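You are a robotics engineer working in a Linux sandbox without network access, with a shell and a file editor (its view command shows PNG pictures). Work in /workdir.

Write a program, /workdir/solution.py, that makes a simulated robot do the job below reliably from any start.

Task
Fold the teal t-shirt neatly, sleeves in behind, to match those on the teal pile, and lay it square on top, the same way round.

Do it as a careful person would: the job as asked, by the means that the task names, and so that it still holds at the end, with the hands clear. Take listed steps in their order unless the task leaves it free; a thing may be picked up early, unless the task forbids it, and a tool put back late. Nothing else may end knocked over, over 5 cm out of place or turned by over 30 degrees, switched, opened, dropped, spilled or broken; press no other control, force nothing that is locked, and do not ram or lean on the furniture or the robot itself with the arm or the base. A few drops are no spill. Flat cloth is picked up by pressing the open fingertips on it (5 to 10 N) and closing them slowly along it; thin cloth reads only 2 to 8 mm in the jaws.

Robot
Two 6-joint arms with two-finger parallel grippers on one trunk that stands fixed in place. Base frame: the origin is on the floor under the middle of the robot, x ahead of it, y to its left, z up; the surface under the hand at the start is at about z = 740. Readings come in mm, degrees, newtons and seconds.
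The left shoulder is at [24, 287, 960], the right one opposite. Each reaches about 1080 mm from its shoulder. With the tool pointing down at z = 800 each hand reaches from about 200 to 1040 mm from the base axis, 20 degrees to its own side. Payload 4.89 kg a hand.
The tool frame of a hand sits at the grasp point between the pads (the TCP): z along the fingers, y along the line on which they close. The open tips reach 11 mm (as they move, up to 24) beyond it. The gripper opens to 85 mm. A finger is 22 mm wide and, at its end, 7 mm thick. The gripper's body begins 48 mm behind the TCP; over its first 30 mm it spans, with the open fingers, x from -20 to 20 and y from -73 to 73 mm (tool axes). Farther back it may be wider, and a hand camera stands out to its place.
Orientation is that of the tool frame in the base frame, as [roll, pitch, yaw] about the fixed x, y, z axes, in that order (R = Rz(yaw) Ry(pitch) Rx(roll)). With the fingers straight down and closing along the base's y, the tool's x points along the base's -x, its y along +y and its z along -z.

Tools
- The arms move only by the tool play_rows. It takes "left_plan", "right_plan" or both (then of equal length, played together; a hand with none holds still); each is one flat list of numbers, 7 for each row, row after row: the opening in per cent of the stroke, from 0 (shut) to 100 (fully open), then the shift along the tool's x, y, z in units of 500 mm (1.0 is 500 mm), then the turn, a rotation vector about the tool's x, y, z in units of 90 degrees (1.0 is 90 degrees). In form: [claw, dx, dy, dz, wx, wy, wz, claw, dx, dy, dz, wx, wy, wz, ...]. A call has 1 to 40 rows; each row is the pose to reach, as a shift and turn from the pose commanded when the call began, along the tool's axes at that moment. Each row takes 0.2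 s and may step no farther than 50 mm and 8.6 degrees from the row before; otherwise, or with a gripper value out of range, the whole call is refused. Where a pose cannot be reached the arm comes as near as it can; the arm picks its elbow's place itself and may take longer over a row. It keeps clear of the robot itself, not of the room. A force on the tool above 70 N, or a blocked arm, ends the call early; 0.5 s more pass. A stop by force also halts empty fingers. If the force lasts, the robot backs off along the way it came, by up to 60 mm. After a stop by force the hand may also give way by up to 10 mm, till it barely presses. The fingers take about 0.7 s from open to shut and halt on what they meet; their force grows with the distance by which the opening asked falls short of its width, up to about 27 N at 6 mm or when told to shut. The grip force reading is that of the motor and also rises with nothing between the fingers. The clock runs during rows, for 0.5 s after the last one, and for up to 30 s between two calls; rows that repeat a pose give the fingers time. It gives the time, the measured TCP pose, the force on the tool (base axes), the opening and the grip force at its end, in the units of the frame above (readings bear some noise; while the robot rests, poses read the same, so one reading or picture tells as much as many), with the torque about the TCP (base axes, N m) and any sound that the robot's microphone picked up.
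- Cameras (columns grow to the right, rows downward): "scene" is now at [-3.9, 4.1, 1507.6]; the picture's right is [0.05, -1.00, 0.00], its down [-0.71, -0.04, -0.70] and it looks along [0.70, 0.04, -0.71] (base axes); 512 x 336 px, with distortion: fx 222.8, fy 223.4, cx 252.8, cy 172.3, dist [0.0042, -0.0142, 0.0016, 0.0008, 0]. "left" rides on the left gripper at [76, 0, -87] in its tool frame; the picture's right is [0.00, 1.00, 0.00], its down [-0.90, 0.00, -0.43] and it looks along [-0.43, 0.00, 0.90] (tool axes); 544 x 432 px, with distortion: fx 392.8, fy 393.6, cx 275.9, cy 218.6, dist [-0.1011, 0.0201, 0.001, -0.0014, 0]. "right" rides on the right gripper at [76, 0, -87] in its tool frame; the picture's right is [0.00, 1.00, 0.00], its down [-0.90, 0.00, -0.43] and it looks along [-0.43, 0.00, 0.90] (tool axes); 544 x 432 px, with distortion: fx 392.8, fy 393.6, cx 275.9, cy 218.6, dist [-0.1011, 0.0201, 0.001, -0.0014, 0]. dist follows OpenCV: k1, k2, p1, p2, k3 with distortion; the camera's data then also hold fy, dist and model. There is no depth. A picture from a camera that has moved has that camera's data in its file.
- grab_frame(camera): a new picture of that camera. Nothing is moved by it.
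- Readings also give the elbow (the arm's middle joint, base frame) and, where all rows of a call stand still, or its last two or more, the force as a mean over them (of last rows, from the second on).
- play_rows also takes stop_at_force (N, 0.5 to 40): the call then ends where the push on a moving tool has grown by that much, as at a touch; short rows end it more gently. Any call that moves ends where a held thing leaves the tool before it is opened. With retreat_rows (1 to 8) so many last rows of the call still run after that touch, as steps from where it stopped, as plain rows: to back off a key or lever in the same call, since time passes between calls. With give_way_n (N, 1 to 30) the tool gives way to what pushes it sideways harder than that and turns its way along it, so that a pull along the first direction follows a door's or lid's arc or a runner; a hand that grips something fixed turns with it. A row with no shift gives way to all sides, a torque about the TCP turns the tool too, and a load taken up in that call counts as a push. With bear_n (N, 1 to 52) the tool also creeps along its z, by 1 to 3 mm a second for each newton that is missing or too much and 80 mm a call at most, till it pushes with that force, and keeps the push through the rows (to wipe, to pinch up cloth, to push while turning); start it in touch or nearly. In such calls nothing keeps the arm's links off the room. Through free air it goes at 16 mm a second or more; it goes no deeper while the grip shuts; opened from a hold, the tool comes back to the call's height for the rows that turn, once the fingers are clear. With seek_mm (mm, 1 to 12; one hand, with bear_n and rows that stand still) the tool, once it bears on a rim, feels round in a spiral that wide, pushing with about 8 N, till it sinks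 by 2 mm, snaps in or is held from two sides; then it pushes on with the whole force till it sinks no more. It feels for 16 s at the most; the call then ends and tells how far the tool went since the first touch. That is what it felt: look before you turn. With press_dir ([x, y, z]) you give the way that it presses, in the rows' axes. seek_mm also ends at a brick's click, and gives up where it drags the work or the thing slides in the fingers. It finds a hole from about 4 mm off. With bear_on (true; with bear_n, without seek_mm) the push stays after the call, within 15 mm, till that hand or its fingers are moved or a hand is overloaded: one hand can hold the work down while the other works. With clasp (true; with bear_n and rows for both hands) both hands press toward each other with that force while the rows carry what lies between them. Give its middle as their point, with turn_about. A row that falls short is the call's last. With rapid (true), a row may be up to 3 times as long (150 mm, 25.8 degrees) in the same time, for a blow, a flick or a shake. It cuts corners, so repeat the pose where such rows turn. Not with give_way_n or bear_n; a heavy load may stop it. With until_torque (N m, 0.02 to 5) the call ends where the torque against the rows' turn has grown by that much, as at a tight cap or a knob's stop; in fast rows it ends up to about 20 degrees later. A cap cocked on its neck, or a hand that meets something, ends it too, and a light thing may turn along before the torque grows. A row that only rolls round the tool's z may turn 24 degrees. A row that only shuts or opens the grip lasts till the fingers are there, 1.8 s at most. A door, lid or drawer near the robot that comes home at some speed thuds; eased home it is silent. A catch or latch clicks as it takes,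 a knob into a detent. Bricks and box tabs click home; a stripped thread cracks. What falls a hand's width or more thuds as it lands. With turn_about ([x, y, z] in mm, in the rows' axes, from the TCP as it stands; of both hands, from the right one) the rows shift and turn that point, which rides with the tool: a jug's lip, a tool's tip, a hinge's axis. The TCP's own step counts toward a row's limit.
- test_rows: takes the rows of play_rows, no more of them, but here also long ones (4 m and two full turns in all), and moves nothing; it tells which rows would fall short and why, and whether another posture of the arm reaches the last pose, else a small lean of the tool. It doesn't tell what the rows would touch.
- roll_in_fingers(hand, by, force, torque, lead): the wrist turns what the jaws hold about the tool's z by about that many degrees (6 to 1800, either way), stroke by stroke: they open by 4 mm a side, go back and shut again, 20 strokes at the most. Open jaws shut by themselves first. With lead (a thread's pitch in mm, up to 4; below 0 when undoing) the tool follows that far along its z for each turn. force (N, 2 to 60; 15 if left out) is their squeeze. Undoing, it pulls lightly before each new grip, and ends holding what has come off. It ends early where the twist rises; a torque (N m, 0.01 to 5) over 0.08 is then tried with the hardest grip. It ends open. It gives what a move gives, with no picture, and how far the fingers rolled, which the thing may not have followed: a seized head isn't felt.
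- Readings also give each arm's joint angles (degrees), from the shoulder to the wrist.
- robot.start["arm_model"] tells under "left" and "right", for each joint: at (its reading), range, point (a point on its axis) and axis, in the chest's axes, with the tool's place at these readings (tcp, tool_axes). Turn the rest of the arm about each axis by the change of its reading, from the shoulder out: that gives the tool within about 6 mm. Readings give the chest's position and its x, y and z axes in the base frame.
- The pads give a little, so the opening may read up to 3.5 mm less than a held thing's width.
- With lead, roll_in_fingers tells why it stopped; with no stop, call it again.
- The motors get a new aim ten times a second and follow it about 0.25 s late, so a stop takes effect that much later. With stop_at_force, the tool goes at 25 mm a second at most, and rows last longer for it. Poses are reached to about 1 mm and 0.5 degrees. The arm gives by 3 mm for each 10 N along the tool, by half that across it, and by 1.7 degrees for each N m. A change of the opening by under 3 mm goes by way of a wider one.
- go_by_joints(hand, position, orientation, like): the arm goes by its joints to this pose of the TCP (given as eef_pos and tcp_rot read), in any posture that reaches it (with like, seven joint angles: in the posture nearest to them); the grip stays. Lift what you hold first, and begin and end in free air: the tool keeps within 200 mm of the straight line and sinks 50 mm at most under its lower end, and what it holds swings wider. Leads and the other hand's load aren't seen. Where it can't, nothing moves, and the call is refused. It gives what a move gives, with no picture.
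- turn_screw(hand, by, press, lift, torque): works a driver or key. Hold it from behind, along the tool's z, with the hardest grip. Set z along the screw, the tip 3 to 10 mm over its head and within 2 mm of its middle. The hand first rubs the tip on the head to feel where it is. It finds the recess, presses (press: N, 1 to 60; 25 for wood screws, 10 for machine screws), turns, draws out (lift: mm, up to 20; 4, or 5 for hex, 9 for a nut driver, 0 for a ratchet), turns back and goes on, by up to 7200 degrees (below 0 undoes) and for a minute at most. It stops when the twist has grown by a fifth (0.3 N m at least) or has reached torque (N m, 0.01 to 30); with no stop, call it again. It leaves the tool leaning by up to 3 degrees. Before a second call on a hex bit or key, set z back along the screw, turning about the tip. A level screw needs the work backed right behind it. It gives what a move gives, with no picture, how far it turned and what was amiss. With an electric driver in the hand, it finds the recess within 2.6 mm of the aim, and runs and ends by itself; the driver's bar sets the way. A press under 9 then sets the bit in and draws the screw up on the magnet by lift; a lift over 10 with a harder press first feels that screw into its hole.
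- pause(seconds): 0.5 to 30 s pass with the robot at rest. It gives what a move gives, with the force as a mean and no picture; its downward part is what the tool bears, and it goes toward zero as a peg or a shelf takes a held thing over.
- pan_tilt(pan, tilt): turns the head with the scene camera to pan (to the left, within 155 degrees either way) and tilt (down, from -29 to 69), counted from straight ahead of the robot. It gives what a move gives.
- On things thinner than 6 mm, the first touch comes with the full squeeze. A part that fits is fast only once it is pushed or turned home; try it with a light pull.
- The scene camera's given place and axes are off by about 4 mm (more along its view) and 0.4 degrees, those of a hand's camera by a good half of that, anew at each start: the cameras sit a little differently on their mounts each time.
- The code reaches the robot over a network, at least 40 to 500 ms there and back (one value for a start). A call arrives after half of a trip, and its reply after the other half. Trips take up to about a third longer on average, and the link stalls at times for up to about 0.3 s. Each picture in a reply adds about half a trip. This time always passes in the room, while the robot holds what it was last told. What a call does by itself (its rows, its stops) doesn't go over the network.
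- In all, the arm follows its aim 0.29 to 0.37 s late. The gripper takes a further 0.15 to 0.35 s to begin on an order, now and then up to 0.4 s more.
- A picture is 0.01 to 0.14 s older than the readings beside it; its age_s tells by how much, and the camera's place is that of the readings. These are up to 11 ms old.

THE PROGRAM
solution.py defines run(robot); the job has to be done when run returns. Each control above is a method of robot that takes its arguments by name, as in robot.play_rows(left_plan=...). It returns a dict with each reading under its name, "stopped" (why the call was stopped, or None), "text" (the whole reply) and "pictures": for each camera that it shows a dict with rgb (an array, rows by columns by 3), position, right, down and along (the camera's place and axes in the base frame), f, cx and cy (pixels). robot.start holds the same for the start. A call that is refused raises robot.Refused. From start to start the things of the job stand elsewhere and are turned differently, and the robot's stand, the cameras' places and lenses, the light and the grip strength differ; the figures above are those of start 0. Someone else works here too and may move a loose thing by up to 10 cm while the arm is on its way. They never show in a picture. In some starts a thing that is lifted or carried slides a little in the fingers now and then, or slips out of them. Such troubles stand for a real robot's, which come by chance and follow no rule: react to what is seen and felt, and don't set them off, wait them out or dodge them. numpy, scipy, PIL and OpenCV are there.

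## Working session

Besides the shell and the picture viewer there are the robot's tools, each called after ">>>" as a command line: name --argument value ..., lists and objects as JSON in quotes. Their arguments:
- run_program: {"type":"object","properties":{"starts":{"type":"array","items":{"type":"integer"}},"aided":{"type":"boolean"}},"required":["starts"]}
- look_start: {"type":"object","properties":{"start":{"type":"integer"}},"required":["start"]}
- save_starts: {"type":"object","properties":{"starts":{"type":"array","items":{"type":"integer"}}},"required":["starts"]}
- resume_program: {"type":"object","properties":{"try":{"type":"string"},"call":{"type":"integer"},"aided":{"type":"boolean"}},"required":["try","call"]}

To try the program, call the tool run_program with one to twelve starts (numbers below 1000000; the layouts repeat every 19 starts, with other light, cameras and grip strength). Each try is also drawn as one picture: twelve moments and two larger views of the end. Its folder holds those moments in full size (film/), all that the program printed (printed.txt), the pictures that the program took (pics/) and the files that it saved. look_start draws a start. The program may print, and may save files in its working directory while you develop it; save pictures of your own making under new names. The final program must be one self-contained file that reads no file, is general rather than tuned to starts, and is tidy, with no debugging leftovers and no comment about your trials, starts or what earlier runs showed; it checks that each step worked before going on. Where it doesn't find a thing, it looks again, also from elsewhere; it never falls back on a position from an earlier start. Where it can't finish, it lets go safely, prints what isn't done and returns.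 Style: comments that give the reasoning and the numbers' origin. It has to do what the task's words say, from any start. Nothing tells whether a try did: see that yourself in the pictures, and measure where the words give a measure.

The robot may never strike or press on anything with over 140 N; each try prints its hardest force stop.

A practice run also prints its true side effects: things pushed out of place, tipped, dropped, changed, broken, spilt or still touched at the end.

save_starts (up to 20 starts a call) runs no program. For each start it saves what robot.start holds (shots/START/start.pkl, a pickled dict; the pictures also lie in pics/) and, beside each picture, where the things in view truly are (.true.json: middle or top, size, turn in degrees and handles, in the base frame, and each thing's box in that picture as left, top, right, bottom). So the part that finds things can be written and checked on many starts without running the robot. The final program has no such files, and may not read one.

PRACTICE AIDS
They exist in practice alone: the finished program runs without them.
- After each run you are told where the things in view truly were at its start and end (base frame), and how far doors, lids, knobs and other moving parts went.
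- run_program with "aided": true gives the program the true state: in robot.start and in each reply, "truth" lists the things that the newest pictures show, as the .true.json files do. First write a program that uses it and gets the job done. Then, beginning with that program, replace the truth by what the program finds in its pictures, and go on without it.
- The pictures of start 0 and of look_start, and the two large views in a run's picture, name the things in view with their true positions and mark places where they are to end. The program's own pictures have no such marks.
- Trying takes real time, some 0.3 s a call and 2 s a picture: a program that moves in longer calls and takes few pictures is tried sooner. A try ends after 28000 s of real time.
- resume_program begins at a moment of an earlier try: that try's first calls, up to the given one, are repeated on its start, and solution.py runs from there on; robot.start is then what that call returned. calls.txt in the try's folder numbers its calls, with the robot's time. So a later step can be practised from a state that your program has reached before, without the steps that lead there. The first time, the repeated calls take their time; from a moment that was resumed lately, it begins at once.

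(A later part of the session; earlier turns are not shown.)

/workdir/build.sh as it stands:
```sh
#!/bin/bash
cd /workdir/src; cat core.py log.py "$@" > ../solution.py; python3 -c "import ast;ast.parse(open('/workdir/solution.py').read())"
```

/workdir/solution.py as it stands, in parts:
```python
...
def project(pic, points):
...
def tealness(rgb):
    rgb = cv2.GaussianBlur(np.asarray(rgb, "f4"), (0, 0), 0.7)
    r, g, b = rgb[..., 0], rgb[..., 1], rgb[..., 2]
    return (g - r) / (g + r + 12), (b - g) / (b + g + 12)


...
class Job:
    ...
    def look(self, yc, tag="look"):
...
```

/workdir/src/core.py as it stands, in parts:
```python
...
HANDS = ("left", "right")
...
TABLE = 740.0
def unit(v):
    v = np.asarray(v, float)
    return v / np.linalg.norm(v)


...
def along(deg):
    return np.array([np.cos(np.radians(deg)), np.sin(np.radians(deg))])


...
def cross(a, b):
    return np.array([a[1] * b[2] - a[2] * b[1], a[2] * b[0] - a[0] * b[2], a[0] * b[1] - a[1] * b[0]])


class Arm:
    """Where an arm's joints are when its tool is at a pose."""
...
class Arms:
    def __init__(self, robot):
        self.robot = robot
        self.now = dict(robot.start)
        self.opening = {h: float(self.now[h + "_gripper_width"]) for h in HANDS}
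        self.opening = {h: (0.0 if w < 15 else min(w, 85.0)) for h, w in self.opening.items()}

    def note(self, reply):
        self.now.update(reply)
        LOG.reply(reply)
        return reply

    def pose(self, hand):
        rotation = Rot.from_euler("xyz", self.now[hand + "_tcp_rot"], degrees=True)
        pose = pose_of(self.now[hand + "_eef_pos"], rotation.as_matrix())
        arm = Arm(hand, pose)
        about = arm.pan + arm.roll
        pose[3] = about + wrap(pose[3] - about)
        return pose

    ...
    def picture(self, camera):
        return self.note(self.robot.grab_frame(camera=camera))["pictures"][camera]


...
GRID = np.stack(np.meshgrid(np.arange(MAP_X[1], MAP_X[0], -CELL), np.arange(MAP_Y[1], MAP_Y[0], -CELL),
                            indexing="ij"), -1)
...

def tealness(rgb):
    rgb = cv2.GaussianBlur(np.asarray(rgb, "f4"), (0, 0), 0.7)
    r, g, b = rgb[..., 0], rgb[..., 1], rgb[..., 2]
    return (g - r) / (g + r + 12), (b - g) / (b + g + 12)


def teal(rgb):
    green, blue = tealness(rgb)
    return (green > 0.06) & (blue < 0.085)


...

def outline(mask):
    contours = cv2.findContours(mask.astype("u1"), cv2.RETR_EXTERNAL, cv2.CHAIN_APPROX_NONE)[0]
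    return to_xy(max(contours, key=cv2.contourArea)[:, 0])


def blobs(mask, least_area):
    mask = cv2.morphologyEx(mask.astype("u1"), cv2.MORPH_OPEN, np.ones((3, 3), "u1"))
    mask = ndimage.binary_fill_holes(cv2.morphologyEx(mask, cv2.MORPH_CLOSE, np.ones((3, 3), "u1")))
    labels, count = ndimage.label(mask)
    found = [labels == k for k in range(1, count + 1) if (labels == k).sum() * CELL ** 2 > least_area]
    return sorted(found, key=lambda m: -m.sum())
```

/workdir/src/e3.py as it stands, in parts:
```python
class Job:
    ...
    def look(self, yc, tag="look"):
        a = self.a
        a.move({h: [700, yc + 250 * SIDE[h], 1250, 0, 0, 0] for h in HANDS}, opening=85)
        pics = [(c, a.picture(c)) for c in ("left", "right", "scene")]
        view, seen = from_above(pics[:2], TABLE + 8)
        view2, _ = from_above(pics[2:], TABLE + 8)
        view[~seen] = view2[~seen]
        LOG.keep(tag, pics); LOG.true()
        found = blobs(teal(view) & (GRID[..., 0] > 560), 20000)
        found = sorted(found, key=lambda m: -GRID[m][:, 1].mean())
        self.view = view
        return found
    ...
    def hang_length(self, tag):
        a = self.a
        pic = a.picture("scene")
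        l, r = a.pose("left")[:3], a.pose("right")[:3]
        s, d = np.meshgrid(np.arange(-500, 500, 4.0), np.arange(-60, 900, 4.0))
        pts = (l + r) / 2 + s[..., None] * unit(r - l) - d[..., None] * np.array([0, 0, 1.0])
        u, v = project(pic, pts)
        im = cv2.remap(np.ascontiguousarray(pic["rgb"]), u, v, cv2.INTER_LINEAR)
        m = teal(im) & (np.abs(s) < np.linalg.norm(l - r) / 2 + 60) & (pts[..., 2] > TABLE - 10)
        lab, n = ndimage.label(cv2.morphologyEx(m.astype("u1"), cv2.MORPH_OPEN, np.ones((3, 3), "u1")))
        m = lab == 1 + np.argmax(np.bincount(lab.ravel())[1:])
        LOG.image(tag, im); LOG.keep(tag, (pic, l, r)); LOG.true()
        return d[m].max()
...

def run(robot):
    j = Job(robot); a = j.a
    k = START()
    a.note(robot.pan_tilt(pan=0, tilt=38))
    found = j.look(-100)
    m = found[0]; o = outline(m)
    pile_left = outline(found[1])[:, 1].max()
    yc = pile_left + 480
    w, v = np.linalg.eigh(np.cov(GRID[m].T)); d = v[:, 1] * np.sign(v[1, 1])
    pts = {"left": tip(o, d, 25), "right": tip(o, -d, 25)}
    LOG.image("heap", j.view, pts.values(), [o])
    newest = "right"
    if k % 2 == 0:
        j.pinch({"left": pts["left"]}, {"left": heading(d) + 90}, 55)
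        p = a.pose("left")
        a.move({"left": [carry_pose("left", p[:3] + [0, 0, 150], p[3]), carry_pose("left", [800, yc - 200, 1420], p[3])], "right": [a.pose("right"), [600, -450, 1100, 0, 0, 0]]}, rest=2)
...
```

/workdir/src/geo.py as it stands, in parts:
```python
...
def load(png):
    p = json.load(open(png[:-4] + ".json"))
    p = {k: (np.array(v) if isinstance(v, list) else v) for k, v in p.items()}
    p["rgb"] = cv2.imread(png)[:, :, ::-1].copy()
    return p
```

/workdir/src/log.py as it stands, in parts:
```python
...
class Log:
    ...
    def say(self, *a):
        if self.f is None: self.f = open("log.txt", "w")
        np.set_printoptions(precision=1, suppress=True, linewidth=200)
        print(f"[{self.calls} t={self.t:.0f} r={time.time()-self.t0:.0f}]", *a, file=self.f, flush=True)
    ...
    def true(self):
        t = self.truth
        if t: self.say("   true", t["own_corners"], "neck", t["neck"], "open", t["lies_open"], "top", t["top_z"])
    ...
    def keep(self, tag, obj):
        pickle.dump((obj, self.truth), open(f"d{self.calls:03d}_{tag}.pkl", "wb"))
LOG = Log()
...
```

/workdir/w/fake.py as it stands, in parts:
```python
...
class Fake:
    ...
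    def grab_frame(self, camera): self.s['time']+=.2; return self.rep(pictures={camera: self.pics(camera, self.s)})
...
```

>>> run_program --starts '[0,1,2,3,4,5,6,7,8,9,10,11]' --aided true

```text
start 0: the program crashed; ended at 4 s after 5 calls; force stops 0; side effects: none; picture: runs/005_start0/film.png
truly, at the start (base frame, mm): teal t-shirt middle [858.0, -53.0, 761.0], its own corners (two of the hem, then the upper outer ends) [[750.0, -203.0, 742.0], [793.0, -244.0, 742.0], [943.0, -48.0, 786.0], [806.0, -109.0, 767.0]], the middle of its top edge [834.0, 120.0, 767.0], 24% lying open; folded teal t-shirt middle [861.0, -474.0, 769.0], turned -93.0 degrees; folded teal t-shirt middle [878.0, -487.0, 749.0], turned -96.0 degrees
truly, at the end (base frame, mm): teal t-shirt middle [858.0, -53.0, 761.0], its own corners (two of the hem, then the upper outer ends) [[750.0, -203.0, 742.0], [793.0, -244.0, 742.0], [943.0, -48.0, 786.0], [806.0, -109.0, 767.0]], the middle of its top edge [834.0, 120.0, 767.0], 24% lying open
Traceback (most recent call last):
  File "solution.py", line 446, in run
    j.pinch({"left": pts["left"]}, {"left": heading(d) + 90}, 55)
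    ~~~~~~~^^^^^^^^^^^^^^^^^^^^^^^^^^^^^^^^^^^^^^^^^^^^^^^^^^^^^^
  File "solution.py", line 365, in pinch
    poses = {h: options[h][0][1] for h in points}
                ~~~~~~~~~~^^^
IndexError: list index out of range

start 1: the program crashed; ended at 3 s after 5 calls; force stops 0; side effects: none; picture: runs/005_start1/film.png
truly, at the start (base frame, mm): teal t-shirt middle [810.0, -39.0, 761.0], its own corners (two of the hem, then the upper outer ends) [[691.0, -181.0, 742.0], [732.0, -225.0, 742.0], [895.0, -40.0, 786.0], [755.0, -91.0, 767.0]], the middle of its top edge [799.0, 135.0, 767.0], 24% lying open; folded teal t-shirt middle [862.0, -488.0, 769.0], turned -88.0 degrees; folded teal t-shirt middle [880.0, -494.0, 749.0], turned -91.0 degrees
truly, at the end (base frame, mm): teal t-shirt middle [810.0, -39.0, 761.0], its own corners (two of the hem, then the upper outer ends) [[691.0, -181.0, 742.0], [732.0, -225.0, 742.0], [895.0, -40.0, 786.0], [755.0, -91.0, 767.0]], the middle of its top edge [799.0, 135.0, 767.0], 24% lying open
Traceback (most recent call last):
  File "solution.py", line 457, in run
    j.pinch(pts, closing, 50)
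    ~~~~~~~^^^^^^^^^^^^^^^^^^
  File "solution.py", line 362, in pinch
    poses = {"left": pl, "right": pr}
                     ^^
UnboundLocalError: cannot access local variable 'pl' where it is not associated with a value

start 2: the program crashed; ended at 4 s after 5 calls; force stops 0; side effects: none; picture: runs/005_start2/film.png
truly, at the start (base frame, mm): teal t-shirt middle [799.0, -152.0, 761.0], its own corners (two of the hem, then the upper outer ends) [[705.0, -310.0, 742.0], [752.0, -348.0, 742.0], [884.0, -139.0, 786.0], [753.0, -212.0, 767.0]], the middle of its top edge [761.0, 18.0, 767.0], 24% lying open; folded teal t-shirt middle [815.0, -584.0, 769.0], turned -91.0 degrees; folded teal t-shirt middle [832.0, -593.0, 749.0], turned -93.0 degrees
truly, at the end (base frame, mm): teal t-shirt middle [799.0, -152.0, 761.0], its own corners (two of the hem, then the upper outer ends) [[705.0, -310.0, 742.0], [752.0, -348.0, 742.0], [884.0, -139.0, 786.0], [753.0, -212.0, 767.0]], the middle of its top edge [761.0, 18.0, 767.0], 24% lying open
Traceback (most recent call last):
  File "solution.py", line 446, in run
    j.pinch({"left": pts["left"]}, {"left": heading(d) + 90}, 55)
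    ~~~~~~~^^^^^^^^^^^^^^^^^^^^^^^^^^^^^^^^^^^^^^^^^^^^^^^^^^^^^^
  File "solution.py", line 365, in pinch
    poses = {h: options[h][0][1] for h in points}
                ~~~~~~~~~~^^^
IndexError: list index out of range

start 3: the program crashed; ended at 4 s after 5 calls; force stops 0; side effects: none; picture: runs/005_start3/film.png
truly, at the start (base frame, mm): teal t-shirt middle [801.0, -94.0, 761.0], its own corners (two of the hem, then the upper outer ends) [[637.0, -180.0, 742.0], [658.0, -237.0, 742.0], [879.0, -128.0, 786.0], [730.0, -121.0, 767.0]], the middle of its top edge [857.0, 71.0, 767.0], 24% lying open; folded teal t-shirt middle [798.0, -526.0, 769.0], turned -89.0 degrees; folded teal t-shirt middle [816.0, -533.0, 749.0], turned -92.0 degrees
truly, at the end (base frame, mm): teal t-shirt middle [801.0, -94.0, 761.0], its own corners (two of the hem, then the upper outer ends) [[637.0, -180.0, 742.0], [658.0, -237.0, 742.0], [879.0, -128.0, 786.0], [730.0, -121.0, 767.0]], the middle of its top edge [857.0, 71.0, 767.0], 24% lying open
Traceback (most recent call last):
  File "solution.py", line 457, in run
    j.pinch(pts, closing, 50)
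    ~~~~~~~^^^^^^^^^^^^^^^^^^
  File "solution.py", line 362, in pinch
    poses = {"left": pl, "right": pr}
                     ^^
UnboundLocalError: cannot access local variable 'pl' where it is not associated with a value

start 4: the program crashed; ended at 4 s after 5 calls; force stops 0; side effects: none; picture: runs/005_start4/film.png
truly, at the start (base frame, mm): teal t-shirt middle [797.0, -16.0, 761.0], its own corners (two of the hem, then the upper outer ends) [[712.0, -180.0, 742.0], [761.0, -215.0, 742.0], [881.0, 1.0, 786.0], [755.0, -79.0, 767.0]], the middle of its top edge [749.0, 151.0, 767.0], 24% lying open
truly, at the end (base frame, mm): teal t-shirt middle [797.0, -16.0, 761.0], its own corners (two of the hem, then the upper outer ends) [[712.0, -180.0, 742.0], [761.0, -215.0, 742.0], [881.0, 1.0, 786.0], [755.0, -79.0, 767.0]], the middle of its top edge [749.0, 151.0, 767.0], 24% lying open
Traceback (most recent call last):
  File "solution.py", line 446, in run
    j.pinch({"left": pts["left"]}, {"left": heading(d) + 90}, 55)
    ~~~~~~~^^^^^^^^^^^^^^^^^^^^^^^^^^^^^^^^^^^^^^^^^^^^^^^^^^^^^^
  File "solution.py", line 365, in pinch
    poses = {h: options[h][0][1] for h in points}
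                ~~~~~~~~~~^^^
IndexError: list index out of range

start 5: the program crashed; ended at 4 s after 5 calls; force stops 0; side effects: none; picture: runs/005_start5/film.png
truly, at the start (base frame, mm): teal t-shirt middle [837.0, -22.0, 761.0], its own corners (two of the hem, then the upper outer ends) [[675.0, -111.0, 742.0], [697.0, -167.0, 742.0], [916.0, -54.0, 786.0], [767.0, -50.0, 767.0]], the middle of its top edge [890.0, 144.0, 767.0], 24% lying open; folded teal t-shirt middle [799.0, -488.0, 769.0], turned -90.0 degrees; folded teal t-shirt middle [817.0, -496.0, 749.0], turned -92.0 degrees
truly, at the end (base frame, mm): teal t-shirt middle [837.0, -22.0, 761.0], its own corners (two of the hem, then the upper outer ends) [[675.0, -111.0, 742.0], [697.0, -167.0, 742.0], [916.0, -54.0, 786.0], [767.0, -50.0, 767.0]], the middle of its top edge [890.0, 144.0, 767.0], 24% lying open
Traceback (most recent call last):
  File "solution.py", line 457, in run
    j.pinch(pts, closing, 50)
    ~~~~~~~^^^^^^^^^^^^^^^^^^
  File "solution.py", line 362, in pinch
    poses = {"left": pl, "right": pr}
                     ^^
UnboundLocalError: cannot access local variable 'pl' where it is not associated with a value

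start 6: the program crashed; ended at 6 s after 5 calls; force stops 0; side effects: none; picture: runs/005_start6/film.png
truly, at the start (base frame, mm): teal t-shirt middle [831.0, -27.0, 761.0], its own corners (two of the hem, then the upper outer ends) [[738.0, -186.0, 742.0], [785.0, -223.0, 742.0], [915.0, -13.0, 786.0], [785.0, -87.0, 767.0]], the middle of its top edge [791.0, 143.0, 767.0], 24% lying open; folded teal t-shirt middle [819.0, -488.0, 769.0], turned -89.0 degrees
truly, at the end (base frame, mm): teal t-shirt middle [831.0, -27.0, 761.0], its own corners (two of the hem, then the upper outer ends) [[738.0, -186.0, 742.0], [785.0, -223.0, 742.0], [915.0, -13.0, 786.0], [785.0, -87.0, 767.0]], the middle of its top edge [791.0, 143.0, 767.0], 24% lying open
Traceback (most recent call last):
  File "solution.py", line 446, in run
    j.pinch({"left": pts["left"]}, {"left": heading(d) + 90}, 55)
    ~~~~~~~^^^^^^^^^^^^^^^^^^^^^^^^^^^^^^^^^^^^^^^^^^^^^^^^^^^^^^
  File "solution.py", line 365, in pinch
    poses = {h: options[h][0][1] for h in points}
                ~~~~~~~~~~^^^
IndexError: list index out of range

start 7: the program crashed; ended at 5 s after 5 calls; force stops 0; side effects: none; picture: runs/005_start7/film.png
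truly, at the start (base frame, mm): teal t-shirt middle [792.0, -7.0, 761.0], its own corners (two of the hem, then the upper outer ends) [[641.0, -113.0, 742.0], [669.0, -167.0, 742.0], [875.0, -30.0, 786.0], [726.0, -43.0, 767.0]], the middle of its top edge [826.0, 164.0, 767.0], 24% lying open; folded teal t-shirt middle [824.0, -484.0, 769.0], turned -88.0 degrees; folded teal t-shirt middle [842.0, -489.0, 749.0], turned -90.0 degrees
truly, at the end (base frame, mm): teal t-shirt middle [792.0, -7.0, 761.0], its own corners (two of the hem, then the upper outer ends) [[641.0, -113.0, 742.0], [669.0, -167.0, 742.0], [875.0, -30.0, 786.0], [726.0, -43.0, 767.0]], the middle of its top edge [826.0, 164.0, 767.0], 24% lying open
Traceback (most recent call last):
  File "solution.py", line 457, in run
    j.pinch(pts, closing, 50)
    ~~~~~~~^^^^^^^^^^^^^^^^^^
  File "solution.py", line 362, in pinch
    poses = {"left": pl, "right": pr}
                     ^^
UnboundLocalError: cannot access local variable 'pl' where it is not associated with a value

start 8: the program crashed; ended at 5 s after 5 calls; force stops 0; side effects: none; picture: runs/005_start8/film.png
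truly, at the start (base frame, mm): teal t-shirt middle [774.0, -16.0, 761.0], its own corners (two of the hem, then the upper outer ends) [[646.0, -148.0, 742.0], [683.0, -196.0, 742.0], [859.0, -23.0, 786.0], [715.0, -63.0, 767.0]], the middle of its top edge [776.0, 159.0, 767.0], 24% lying open; folded teal t-shirt middle [847.0, -490.0, 769.0], turned -89.0 degrees; folded teal t-shirt middle [864.0, -497.0, 749.0], turned -92.0 degrees
truly, at the end (base frame, mm): teal t-shirt middle [774.0, -16.0, 761.0], its own corners (two of the hem, then the upper outer ends) [[646.0, -148.0, 742.0], [683.0, -196.0, 742.0], [859.0, -23.0, 786.0], [715.0, -63.0, 767.0]], the middle of its top edge [776.0, 159.0, 767.0], 24% lying open
Traceback (most recent call last):
  File "solution.py", line 446, in run
    j.pinch({"left": pts["left"]}, {"left": heading(d) + 90}, 55)
    ~~~~~~~^^^^^^^^^^^^^^^^^^^^^^^^^^^^^^^^^^^^^^^^^^^^^^^^^^^^^^
  File "solution.py", line 365, in pinch
    poses = {h: options[h][0][1] for h in points}
                ~~~~~~~~~~^^^
IndexError: list index out of range

start 9: the program crashed; ended at 4 s after 5 calls; force stops 0; side effects: none; picture: runs/005_start9/film.png
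truly, at the start (base frame, mm): teal t-shirt middle [776.0, -53.0, 761.0], its own corners (two of the hem, then the upper outer ends) [[658.0, -195.0, 742.0], [698.0, -240.0, 742.0], [861.0, -54.0, 786.0], [721.0, -105.0, 767.0]], the middle of its top edge [765.0, 120.0, 767.0], 24% lying open; folded teal t-shirt middle [841.0, -479.0, 769.0], turned -89.0 degrees; folded teal t-shirt middle [859.0, -487.0, 749.0], turned -92.0 degrees
truly, at the end (base frame, mm): teal t-shirt middle [776.0, -53.0, 761.0], its own corners (two of the hem, then the upper outer ends) [[658.0, -195.0, 742.0], [698.0, -240.0, 742.0], [861.0, -54.0, 786.0], [721.0, -105.0, 767.0]], the middle of its top edge [765.0, 120.0, 767.0], 24% lying open
Traceback (most recent call last):
  File "solution.py", line 457, in run
    j.pinch(pts, closing, 50)
    ~~~~~~~^^^^^^^^^^^^^^^^^^
  File "solution.py", line 362, in pinch
    poses = {"left": pl, "right": pr}
                     ^^
UnboundLocalError: cannot access local variable 'pl' where it is not associated with a value

start 10: the program crashed; ended at 3 s after 5 calls; force stops 0; side effects: none; picture: runs/005_start10/film.png
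truly, at the start (base frame, mm): teal t-shirt middle [813.0, -34.0, 761.0], its own corners (two of the hem, then the upper outer ends) [[747.0, -206.0, 742.0], [800.0, -235.0, 742.0], [894.0, -7.0, 786.0], [778.0, -100.0, 767.0]], the middle of its top edge [746.0, 127.0, 767.0], 24% lying open; folded teal t-shirt middle [836.0, -480.0, 769.0], turned -87.0 degrees; folded teal t-shirt middle [852.0, -484.0, 749.0], turned -90.0 degrees
truly, at the end (base frame, mm): teal t-shirt middle [813.0, -34.0, 761.0], its own corners (two of the hem, then the upper outer ends) [[747.0, -206.0, 742.0], [800.0, -235.0, 742.0], [894.0, -7.0, 786.0], [778.0, -100.0, 767.0]], the middle of its top edge [746.0, 127.0, 767.0], 24% lying open
Traceback (most recent call last):
  File "solution.py", line 446, in run
    j.pinch({"left": pts["left"]}, {"left": heading(d) + 90}, 55)
    ~~~~~~~^^^^^^^^^^^^^^^^^^^^^^^^^^^^^^^^^^^^^^^^^^^^^^^^^^^^^^
  File "solution.py", line 365, in pinch
    poses = {h: options[h][0][1] for h in points}
                ~~~~~~~~~~^^^
IndexError: list index out of range

start 11: the program crashed; ended at 4 s after 5 calls; force stops 0; side effects: none; picture: runs/005_start11/film.png
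truly, at the start (base frame, mm): teal t-shirt middle [785.0, -76.0, 761.0], its own corners (two of the hem, then the upper outer ends) [[677.0, -226.0, 742.0], [721.0, -268.0, 742.0], [870.0, -71.0, 786.0], [734.0, -132.0, 767.0]], the middle of its top edge [761.0, 97.0, 767.0], 24% lying open; folded teal t-shirt middle [870.0, -526.0, 769.0], turned -91.0 degrees; folded teal t-shirt middle [887.0, -536.0, 749.0], turned -94.0 degrees
truly, at the end (base frame, mm): teal t-shirt middle [785.0, -76.0, 761.0], its own corners (two of the hem, then the upper outer ends) [[677.0, -226.0, 742.0], [721.0, -268.0, 742.0], [870.0, -71.0, 786.0], [734.0, -132.0, 767.0]], the middle of its top edge [761.0, 97.0, 767.0], 24% lying open
Traceback (most recent call last):
  File "solution.py", line 457, in run
    j.pinch(pts, closing, 50)
    ~~~~~~~^^^^^^^^^^^^^^^^^^
  File "solution.py", line 362, in pinch
    poses = {"left": pl, "right": pr}
                     ^^
UnboundLocalError: cannot access local variable 'pl' where it is not associated with a value
```

```bash
cd /workdir; for k in 0 1 2 3; do echo == $k; cut -c1-190 runs/005_start$k/log.txt; done
```

```text
== 0
[5 t=3 r=6]    true [[750.0, -203.0, 742.0], [793.0, -244.0, 742.0], [943.0, -48.0, 786.0], [806.0, -109.0, 767.0]] neck [834.0, 120.0, 767.0] open 0.24 top 817.0
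== 1
[5 t=3 r=6]    true [[691.0, -181.0, 742.0], [732.0, -225.0, 742.0], [895.0, -40.0, 786.0], [755.0, -91.0, 767.0]] neck [799.0, 135.0, 767.0] open 0.24 top 817.0
== 2
[5 t=4 r=7]    true [[705.0, -310.0, 742.0], [752.0, -348.0, 742.0], [884.0, -139.0, 786.0], [753.0, -212.0, 767.0]] neck [761.0, 18.0, 767.0] open 0.24 top 817.0
== 3
[5 t=3 r=6]    true [[637.0, -180.0, 742.0], [658.0, -237.0, 742.0], [879.0, -128.0, 786.0], [730.0, -121.0, 767.0]] neck [857.0, 71.0, 767.0] open 0.24 top 817.0
```

View /workdir/runs/005_start0/v01_heap.png

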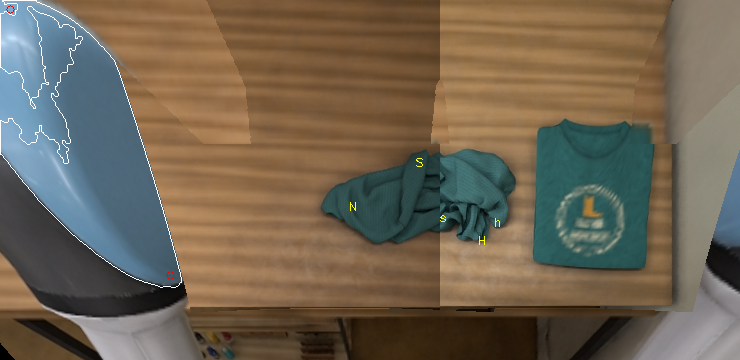

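```bash
cd /workdir; cat > w/t.py <<'EOF'
import sys,glob,pickle; sys.path.insert(0,'/workdir')
from solution import *
for k in range(12):
    pics,tr=pickle.load(open(glob.glob(f'runs/005_start{k}/d*look.pkl')[0],'rb'))
    out=[]
    for c,p in pics:
        g,b=tealness(p['rgb'])
        if c=='right': 
            P=np.array(tr['centre'])+np.c_[np.random.uniform(-50,50,(300,2)),np.zeros(300)]+[0,-100,0]
        else: P=np.array(tr['centre'])+np.c_[np.random.uniform(-50,50,(300,2)),np.zeros(300)]
        u,v=project(p,P); u=u.astype(int).clip(0,500);v=v.astype(int).clip(0,330 if c=='scene' else 430)
        out.append(f"{c} g {np.percentile(g[v,u],[5,50]).round(2)} b {np.percentile(b[v,u],[5,50,95]).round(2)}")
        if c=='scene':
            m=(g>0.06); m[:,60:450]=0
            if m.any(): out.append(f"cap g {np.percentile(g[m],[50,99]).round(2)} b {np.percentile(b[m],[1,50]).round(2)}")
    print(k,*out)
EOF
python3 w/t.py
```

```text
0 left g [0.21 0.22] b [-0.02 -0.01  0.  ] right g [0.22 0.23] b [-0.01  0.    0.01] scene g [0.19 0.21] b [-0.    0.    0.01] cap g [0.15 0.17] b [0.05 0.09]
1 left g [0.2  0.21] b [-0.05 -0.05 -0.04] right g [0.21 0.22] b [-0.05 -0.04 -0.03] scene g [0.21 0.22] b [-0.03 -0.02 -0.02] cap g [0.17 0.18] b [0.02 0.07]
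2 left g [0.2  0.21] b [-0.05 -0.04 -0.04] right g [0.19 0.2 ] b [-0.05 -0.04 -0.04] scene g [0.17 0.19] b [-0.06 -0.05 -0.04] cap g [0.12 0.14] b [0.02 0.05]
3 left g [0.19 0.21] b [-0.04 -0.04 -0.03] right g [0.2  0.22] b [-0.04 -0.03 -0.03] scene g [0.18 0.19] b [-0.06 -0.05 -0.04] cap g [0.14 0.16] b [0.02 0.05]
4 left g [0.16 0.17] b [-0.09 -0.08 -0.07] right g [0.2  0.21] b [-0.06 -0.05 -0.05] scene g [0.18 0.19] b [-0.07 -0.06 -0.05] cap g [0.13 0.15] b [0.02 0.05]
5 left g [0.21 0.22] b [-0.04 -0.04 -0.03] right g [0.18 0.21] b [-0.05 -0.04 -0.03] scene g [0.19 0.21] b [-0.05 -0.04 -0.03] cap g [0.14 0.16] b [0.02 0.05]
6 left g [0.21 0.22] b [-0.04 -0.03 -0.02] right g [0.19 0.21] b [-0.04 -0.02 -0.01] scene g [0.2  0.21] b [-0.03 -0.02 -0.01] cap g [0.15 0.17] b [0.04 0.08]
7 left g [0.18 0.19] b [-0.06 -0.05 -0.04] right g [0.17 0.19] b [-0.05 -0.05 -0.04] scene g [0.16 0.18] b [-0.07 -0.05 -0.05] cap g [0.12 0.14] b [0.01 0.04]
8 left g [0.2  0.22] b [-0.01  0.    0.01] right g [0.22 0.23] b [-0.02 -0.01 -0.  ] scene g [0.22 0.24] b [-0.    0.01  0.02] cap g [0.17 0.19] b [0.05 0.1 ]
9 left g [0.2  0.21] b [-0.03 -0.03 -0.02] right g [0.22 0.23] b [-0.01 -0.    0.  ] scene g [0.19 0.2 ] b [-0.04 -0.03 -0.02] cap g [0.14 0.16] b [0.02 0.07]
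10 left g [0.18 0.19] b [-0.03 -0.02 -0.01] right g [0.18 0.21] b [-0.05 -0.01 -0.  ] scene g [0.19 0.2 ] b [-0.04 -0.03 -0.02] cap g [0.14 0.16] b [0.03 0.06]
11 left g [0.18 0.19] b [-0.06 -0.05 -0.04] right g [0.2  0.22] b [-0.05 -0.03 -0.03] scene g [0.18 0.19] b [-0.06 -0.05 -0.04] cap g [0.13 0.15] b [0.02 0.06]
```

```bash
cd /workdir; python3 - <<'EOF'
s=open('src/core.py').read()
a=s.index('def tealness'); b=s.index('def outline')
s=s[:a]+'''def hues(rgb):
    """Green against red and blue against green, each free of brightness."""
    rgb = cv2.GaussianBlur(np.asarray(rgb, "f4"), (0, 0), 0.7)
    r, g, b = rgb[..., 0], rgb[..., 1], rgb[..., 2]
    return (g - r) / (g + r + 12), (b - g) / (b + g + 12)


def unhidden(camera, pic, poses, opening):
    """The part of a picture that shows neither an arm nor the camera's own fingers."""
    free = np.ones(pic["rgb"].shape[:2], "u1")
    free[[0, 1, -2, -1]] = 0
    free[:, [0, 1, -2, -1]] = 0
    for hand in HANDS:
        if hand == camera:
            shift = (85 - opening) * 1.7
            finger = np.array([(0, 355), (85, 262), (148 + shift, 255), (152 + shift, 325), (112 + shift, 432), (0, 432)])
            finger[1, 0] += shift
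            cv2.fillPoly(free, [finger.astype("i4"), (finger * [-1, 1] + [550, 0]).astype("i4")], 0)
            continue
        balls = Arm(hand, poses[hand]).balls()
        for ball in balls:
            ray = ball[:3] - pic["position"]
            if ray @ pic["along"] < 0.3 * np.linalg.norm(ray):
                continue
            across = unit(cross(ray, pic["right"]))
            rim = along(np.arange(0, 360, 30.0)).T @ np.array([across, unit(cross(ray, across))])
            u, v = project(pic, ball[:3] + rim * (ball[3] * 1.15 + 8))
            if (u > -999).sum() > 2:
                cv2.fillConvexPoly(free, cv2.convexHull(np.c_[u, v][u > -999].astype("i4")), 0)
    return free


def from_above(pics, height):
    """Merge pictures into one top view of the plane at this height: colours, teal cells, cells seen."""
    points = np.dstack([GRID, np.full(GRID.shape[:2], height)]).astype("f4")
    view, best = np.zeros((*GRID.shape[:2], 3), "u1"), np.zeros(GRID.shape[:2])
    cloth = np.zeros(GRID.shape[:2], bool)
    for pic in pics:
        u, v = project(pic, points)
        rel = pic["position"] - points
        worth = pic["f"] * rel[..., 2] / np.sum(rel ** 2, -1) * cv2.remap(pic["free"], u, v, cv2.INTER_NEAREST)
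        better = worth > best
        view[better] = cv2.remap(pic["rgb"], u, v, cv2.INTER_LINEAR)[better]
        cloth[better] = cv2.remap(pic["teal"] * np.uint8(255), u, v, cv2.INTER_LINEAR)[better] > 127
        best[better] = worth[better]
    return view, cloth, best > 0


'''+s[b:]
s=s.replace('''        return self.note(self.robot.grab_frame(camera=camera))["pictures"][camera]
''','''        pic = dict(self.note(self.robot.grab_frame(camera=camera))["pictures"][camera])
        pic["rgb"] = np.ascontiguousarray(pic["rgb"], "u1")
        pic["free"] = unhidden(camera, pic, {h: self.pose(h) for h in HANDS}, self.now.get(camera + "_gripper_width"))
        green, blue = hues(pic["rgb"])
        sure = (green > 0.13) & (pic["free"] > 0)
        if camera not in self.blue and sure.sum() > 500:
            self.blue[camera] = float(np.median(blue[sure]))
        pic["teal"] = (green > 0.05) & (blue < self.blue.get(camera, 0.0) + 0.045)
        return pic
''')
s=s.replace("        self.now = dict(robot.start)\n","        self.now = dict(robot.start)\n        self.blue = {}\n")
open('src/core.py','w').write(s)
s=open('src/e3.py').read()
a=s.index('        pics = [(c'); b=s.index('        found = sorted')
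s=s[:a]+'''        pics = [a.picture(c) for c in ("left", "right", "scene")]
        view, cloth, seen = from_above(pics, TABLE + 8)
        LOG.keep(tag, pics); LOG.true()
        found = blobs(cloth & (GRID[..., 0] > 560), 20000)
'''+s[b:]
s=s.replace("m = teal(im) &","m = (cv2.remap(pic['teal'].astype('u1'), u, v, cv2.INTER_NEAREST) > 0) &").replace("def run(robot)","def main(robot)")
open('src/e3.py','w').write(s)
s=open('src/log.py').read()
s+='''
def run(robot):
    try: main(robot)
    except Exception:
        import traceback
        LOG.say(traceback.format_exc()); print("EXC", traceback.format_exc().splitlines()[-1][:80])
    LOG.say("end")
'''
open('src/log.py','w').write(s)
EOF
./build.sh e3.py; cd /tmp/f_start3; rm -f *; python3 -c "
import sys; sys.path[:0]=['/workdir','/workdir/w']
import solution,fake,pickle,glob
P=dict(pickle.load(open(glob.glob('/workdir/runs/005_start3/d*look.pkl')[0],'rb'))[0])
solution.run(fake.Fake(lambda c,s: P[c]))
"; cat log.txt | cut -c1-220
```

```text
[5 t=3 r=0] gap 288.984936854984
[5 t=3 r=0] pinch {'left': array([884. , 113.2, 760.2,  68.4,   0. ,   0. ]), 'right': array([ 744.6, -295.6,  760.2,   68.4,    0. ,    0. ])}
[8 t=10 r=0]   shut [(array([884. , 113.2, 774.2]), 4.0, array([-0.3, -0.1, -0.4])), (array([ 744.6, -295.6,  774.2]), 4.0, array([0.3, 1. , 0. ]))]
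[9 t=14 r=0]   lifted [4.0, 4.0]
[10 t=16 r=0] SHORT left 134.44403493513585 [ 850.  519. 1380.   87.   39.   -6.] 
[10 t=16 r=0] SHORT right 134.4440349351359 [ 850. -339. 1380.   87.   45.   17.] 
[10 t=16 r=0]   taut 589.5192692855842 [array([-0.3, -0.1, -0.4]), array([0.3, 1. , 0. ])] [4.0, 4.0]
[13 t=19 r=0]   hang 648.0
[20 t=31 r=0] gap 99.02595648437165
[20 t=31 r=0] pinch {'left': array([ 883.4, -119.8,  762.9,  -10.5,   23.6,   -4.4]), 'right': array([ 704.4, -271.4,  760.2,   51.4,    0. ,    0. ])}
[23 t=39 r=0]   shut [(array([ 877.8, -118.8,  775.7]), 4.0, array([-0.3, -0.1, -0.4])), (array([ 704.4, -271.4,  774.2]), 4.0, array([0.3, 1. , 0. ]))]
[24 t=43 r=0]   lifted [4.0, 4.0]
[25 t=45 r=0] SHORT left 185.4250413205126 [ 850.  524. 1380.   38.   40.  -11.] 
[25 t=45 r=0] SHORT right 185.42504132051255 [ 850. -344. 1380.  100.   48.   24.] 
[25 t=45 r=0]   taut 497.5992995900645 [array([-0.3, -0.1, -0.4]), array([0.3, 1. , 0. ])] [4.0, 4.0]
[28 t=49 r=0]   hang 648.0
[35 t=61 r=1] gap -17.573685851484697
[35 t=61 r=1] pinch {'left': array([880. , 112.2, 760.2,  82. ,  -0. ,  -0. ]), 'right': array([907.3,  69.9, 762.5, -92.7,   1.9,  40. ])}
[38 t=69 r=1]   shut [(array([880. , 112.2, 774.2]), 4.0, array([-0.3, -0.1, -0.4])), (array([906.9,  60.9, 773.2]), 4.0, array([0.3, 1. , 0. ]))]
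[39 t=73 r=1]   lifted [4.0, 4.0]
[40 t=76 r=1] SHORT left 228.34867958077098 [ 850.  529. 1380.   54.   45.  -17.] 
[40 t=76 r=1] SHORT right 228.3486795807709 [ 850. -349. 1380. -110.   56.   34.] 
[40 t=76 r=1]   taut 420.4054031629969 [array([-0.3, -0.1, -0.4]), array([0.3, 1. , 0. ])] [4.0, 4.0]
[43 t=79 r=1]   hang 648.0
[50 t=91 r=1] end
```

View /tmp/f_start3/v01_heap.png

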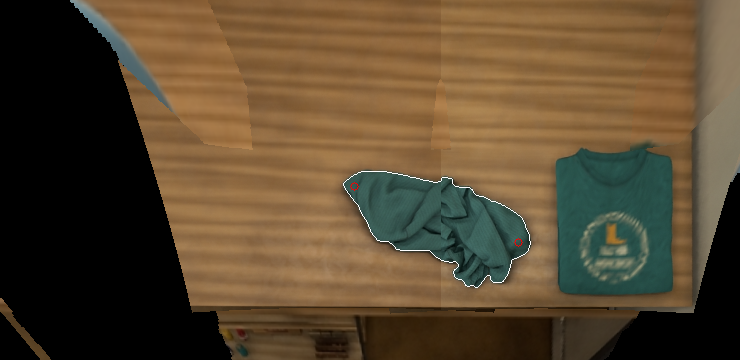

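>>> run_program --starts '[0,1,2,3,4,5,6,7,8,9,10,11]' --aided true

```text
start 0: the program ran to its end; ended at 106 s after 42 calls; force stops 0; side effects: none; picture: runs/006_start0/film.png
truly, at the start (base frame, mm): teal t-shirt middle [858.0, -53.0, 761.0], its own corners (two of the hem, then the upper outer ends) [[750.0, -203.0, 742.0], [793.0, -244.0, 742.0], [943.0, -48.0, 786.0], [806.0, -109.0, 767.0]], the middle of its top edge [834.0, 120.0, 767.0], 24% lying open; folded teal t-shirt middle [861.0, -474.0, 769.0], turned -93.0 degrees; folded teal t-shirt middle [878.0, -487.0, 749.0], turned -96.0 degrees
truly, at the end (base frame, mm): teal t-shirt middle [682.0, -232.0, 707.0], its own corners (two of the hem, then the upper outer ends) [[539.0, -229.0, 448.0], [564.0, -234.0, 436.0], [755.0, -141.0, 741.0], [836.0, -189.0, 794.0]], the middle of its top edge [832.0, -240.0, 741.0], 19% lying open

start 1: the program ran to its end; ended at 62 s after 31 calls; force stops 0; side effects: none; picture: runs/006_start1/film.png
truly, at the start (base frame, mm): teal t-shirt middle [810.0, -39.0, 761.0], its own corners (two of the hem, then the upper outer ends) [[691.0, -181.0, 742.0], [732.0, -225.0, 742.0], [895.0, -40.0, 786.0], [755.0, -91.0, 767.0]], the middle of its top edge [799.0, 135.0, 767.0], 24% lying open; folded teal t-shirt middle [862.0, -488.0, 769.0], turned -88.0 degrees; folded teal t-shirt middle [880.0, -494.0, 749.0], turned -91.0 degrees
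truly, at the end (base frame, mm): teal t-shirt middle [980.0, 65.0, 778.0], its own corners (two of the hem, then the upper outer ends) [[1056.0, 161.0, 758.0], [1017.0, 204.0, 748.0], [1067.0, 67.0, 741.0], [1035.0, 211.0, 741.0]], the middle of its top edge [946.0, -62.0, 742.0], 16% lying open

start 2: the program ran to its end; ended at 103 s after 46 calls; force stops 0; side effects: none; picture: runs/006_start2/film.png
truly, at the start (base frame, mm): teal t-shirt middle [799.0, -152.0, 761.0], its own corners (two of the hem, then the upper outer ends) [[705.0, -310.0, 742.0], [752.0, -348.0, 742.0], [884.0, -139.0, 786.0], [753.0, -212.0, 767.0]], the middle of its top edge [761.0, 18.0, 767.0], 24% lying open; folded teal t-shirt middle [815.0, -584.0, 769.0], turned -91.0 degrees; folded teal t-shirt middle [832.0, -593.0, 749.0], turned -93.0 degrees
truly, at the end (base frame, mm): teal t-shirt middle [694.0, 40.0, 688.0], its own corners (two of the hem, then the upper outer ends) [[572.0, -175.0, 424.0], [533.0, 222.0, 442.0], [849.0, 296.0, 755.0], [768.0, -187.0, 741.0]], the middle of its top edge [944.0, 46.0, 744.0], 51% lying open

start 3: the program ran to its end; ended at 76 s after 35 calls; force stops 0; side effects: none; picture: runs/006_start3/film.png
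truly, at the start (base frame, mm): teal t-shirt middle [801.0, -94.0, 761.0], its own corners (two of the hem, then the upper outer ends) [[637.0, -180.0, 742.0], [658.0, -237.0, 742.0], [879.0, -128.0, 786.0], [730.0, -121.0, 767.0]], the middle of its top edge [857.0, 71.0, 767.0], 24% lying open; folded teal t-shirt middle [798.0, -526.0, 769.0], turned -89.0 degrees; folded teal t-shirt middle [816.0, -533.0, 749.0], turned -92.0 degrees
truly, at the end (base frame, mm): teal t-shirt middle [1030.0, 40.0, 770.0], its own corners (two of the hem, then the upper outer ends) [[1042.0, 250.0, 753.0], [1105.0, 49.0, 741.0], [1054.0, -49.0, 741.0], [984.0, 250.0, 741.0]], the middle of its top edge [993.0, -11.0, 742.0], 18% lying open

start 4: the program ran to its end; ended at 104 s after 46 calls; force stops 0; side effects: none; picture: runs/006_start4/film.png
truly, at the start (base frame, mm): teal t-shirt middle [797.0, -16.0, 761.0], its own corners (two of the hem, then the upper outer ends) [[712.0, -180.0, 742.0], [761.0, -215.0, 742.0], [881.0, 1.0, 786.0], [755.0, -79.0, 767.0]], the middle of its top edge [749.0, 151.0, 767.0], 24% lying open
truly, at the end (base frame, mm): teal t-shirt middle [698.0, 143.0, 691.0], its own corners (two of the hem, then the upper outer ends) [[572.0, -74.0, 433.0], [571.0, 358.0, 440.0], [778.0, 421.0, 743.0], [804.0, -47.0, 741.0]], the middle of its top edge [956.0, 148.0, 743.0], 51% lying open

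start 5: the program ran to its end; ended at 69 s after 35 calls; force stops 0; side effects: none; picture: runs/006_start5/film.png
truly, at the start (base frame, mm): teal t-shirt middle [837.0, -22.0, 761.0], its own corners (two of the hem, then the upper outer ends) [[675.0, -111.0, 742.0], [697.0, -167.0, 742.0], [916.0, -54.0, 786.0], [767.0, -50.0, 767.0]], the middle of its top edge [890.0, 144.0, 767.0], 24% lying open; folded teal t-shirt middle [799.0, -488.0, 769.0], turned -90.0 degrees; folded teal t-shirt middle [817.0, -496.0, 749.0], turned -92.0 degrees
truly, at the end (base frame, mm): teal t-shirt middle [986.0, 116.0, 769.0], its own corners (two of the hem, then the upper outer ends) [[1088.0, 296.0, 762.0], [1068.0, 115.0, 742.0], [989.0, 103.0, 741.0], [925.0, 298.0, 741.0]], the middle of its top edge [884.0, 41.0, 742.0], 19% lying open

start 6: the program ran to its end; ended at 109 s after 42 calls; force stops 0; side effects: none; picture: runs/006_start6/film.png
truly, at the start (base frame, mm): teal t-shirt middle [831.0, -27.0, 761.0], its own corners (two of the hem, then the upper outer ends) [[738.0, -186.0, 742.0], [785.0, -223.0, 742.0], [915.0, -13.0, 786.0], [785.0, -87.0, 767.0]], the middle of its top edge [791.0, 143.0, 767.0], 24% lying open; folded teal t-shirt middle [819.0, -488.0, 769.0], turned -89.0 degrees
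truly, at the end (base frame, mm): teal t-shirt middle [972.0, 139.0, 770.0], its own corners (two of the hem, then the upper outer ends) [[1047.0, 202.0, 794.0], [835.0, 1.0, 764.0], [914.0, 38.0, 741.0], [1060.0, 271.0, 741.0]], the middle of its top edge [970.0, 185.0, 741.0], 18% lying open

start 7: the program ran to its end; ended at 76 s after 31 calls; force stops 0; side effects: none; picture: runs/006_start7/film.png
truly, at the start (base frame, mm): teal t-shirt middle [792.0, -7.0, 761.0], its own corners (two of the hem, then the upper outer ends) [[641.0, -113.0, 742.0], [669.0, -167.0, 742.0], [875.0, -30.0, 786.0], [726.0, -43.0, 767.0]], the middle of its top edge [826.0, 164.0, 767.0], 24% lying open; folded teal t-shirt middle [824.0, -484.0, 769.0], turned -88.0 degrees; folded teal t-shirt middle [842.0, -489.0, 749.0], turned -90.0 degrees
truly, at the end (base frame, mm): teal t-shirt middle [985.0, 180.0, 769.0], its own corners (two of the hem, then the upper outer ends) [[1096.0, 257.0, 742.0], [1058.0, 83.0, 742.0], [1017.0, 100.0, 741.0], [939.0, 312.0, 741.0]], the middle of its top edge [910.0, 73.0, 742.0], 22% lying open

start 8: the program ran to its end; ended at 107 s after 46 calls; force stops 0; side effects: none; picture: runs/006_start8/film.png
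truly, at the start (base frame, mm): teal t-shirt middle [774.0, -16.0, 761.0], its own corners (two of the hem, then the upper outer ends) [[646.0, -148.0, 742.0], [683.0, -196.0, 742.0], [859.0, -23.0, 786.0], [715.0, -63.0, 767.0]], the middle of its top edge [776.0, 159.0, 767.0], 24% lying open; folded teal t-shirt middle [847.0, -490.0, 769.0], turned -89.0 degrees; folded teal t-shirt middle [864.0, -497.0, 749.0], turned -92.0 degrees
truly, at the end (base frame, mm): teal t-shirt middle [658.0, 123.0, 662.0], its own corners (two of the hem, then the upper outer ends) [[569.0, 360.0, 383.0], [591.0, -83.0, 354.0], [694.0, -101.0, 741.0], [782.0, 447.0, 746.0]], the middle of its top edge [889.0, 101.0, 742.0], 47% lying open

start 9: the program ran to its end; ended at 121 s after 50 calls; force stops 0; side effects: shop tee on the floor; picture: runs/006_start9/film.png
truly, at the start (base frame, mm): teal t-shirt middle [776.0, -53.0, 761.0], its own corners (two of the hem, then the upper outer ends) [[658.0, -195.0, 742.0], [698.0, -240.0, 742.0], [861.0, -54.0, 786.0], [721.0, -105.0, 767.0]], the middle of its top edge [765.0, 120.0, 767.0], 24% lying open; folded teal t-shirt middle [841.0, -479.0, 769.0], turned -89.0 degrees; folded teal t-shirt middle [859.0, -487.0, 749.0], turned -92.0 degrees
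truly, at the end (base frame, mm): teal t-shirt middle [500.0, -13.0, 16.0], its own corners (two of the hem, then the upper outer ends) [[236.0, -56.0, 2.0], [468.0, 122.0, 13.0], [648.0, 144.0, 19.0], [227.0, -129.0, 1.0]], the middle of its top edge [504.0, -25.0, 1.0], 27% lying open

start 10: the program ran to its end; ended at 94 s after 46 calls; force stops 0; side effects: none; picture: runs/006_start10/film.png
truly, at the start (base frame, mm): teal t-shirt middle [813.0, -34.0, 761.0], its own corners (two of the hem, then the upper outer ends) [[747.0, -206.0, 742.0], [800.0, -235.0, 742.0], [894.0, -7.0, 786.0], [778.0, -100.0, 767.0]], the middle of its top edge [746.0, 127.0, 767.0], 24% lying open; folded teal t-shirt middle [836.0, -480.0, 769.0], turned -87.0 degrees; folded teal t-shirt middle [852.0, -484.0, 749.0], turned -90.0 degrees
truly, at the end (base frame, mm): teal t-shirt middle [995.0, 117.0, 776.0], its own corners (two of the hem, then the upper outer ends) [[1122.0, 158.0, 742.0], [1099.0, 129.0, 781.0], [912.0, 34.0, 741.0], [1050.0, 99.0, 741.0]], the middle of its top edge [953.0, 184.0, 741.0], 16% lying open

start 11: the program ran to its end; ended at 78 s after 35 calls; force stops 0; side effects: none; picture: runs/006_start11/film.png
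truly, at the start (base frame, mm): teal t-shirt middle [785.0, -76.0, 761.0], its own corners (two of the hem, then the upper outer ends) [[677.0, -226.0, 742.0], [721.0, -268.0, 742.0], [870.0, -71.0, 786.0], [734.0, -132.0, 767.0]], the middle of its top edge [761.0, 97.0, 767.0], 24% lying open; folded teal t-shirt middle [870.0, -526.0, 769.0], turned -91.0 degrees; folded teal t-shirt middle [887.0, -536.0, 749.0], turned -94.0 degrees
truly, at the end (base frame, mm): teal t-shirt middle [998.0, 234.0, 772.0], its own corners (two of the hem, then the upper outer ends) [[1222.0, 373.0, 747.0], [1032.0, 234.0, 759.0], [989.0, 140.0, 741.0], [990.0, 271.0, 744.0]], the middle of its top edge [887.0, 187.0, 742.0], 18% lying open
```

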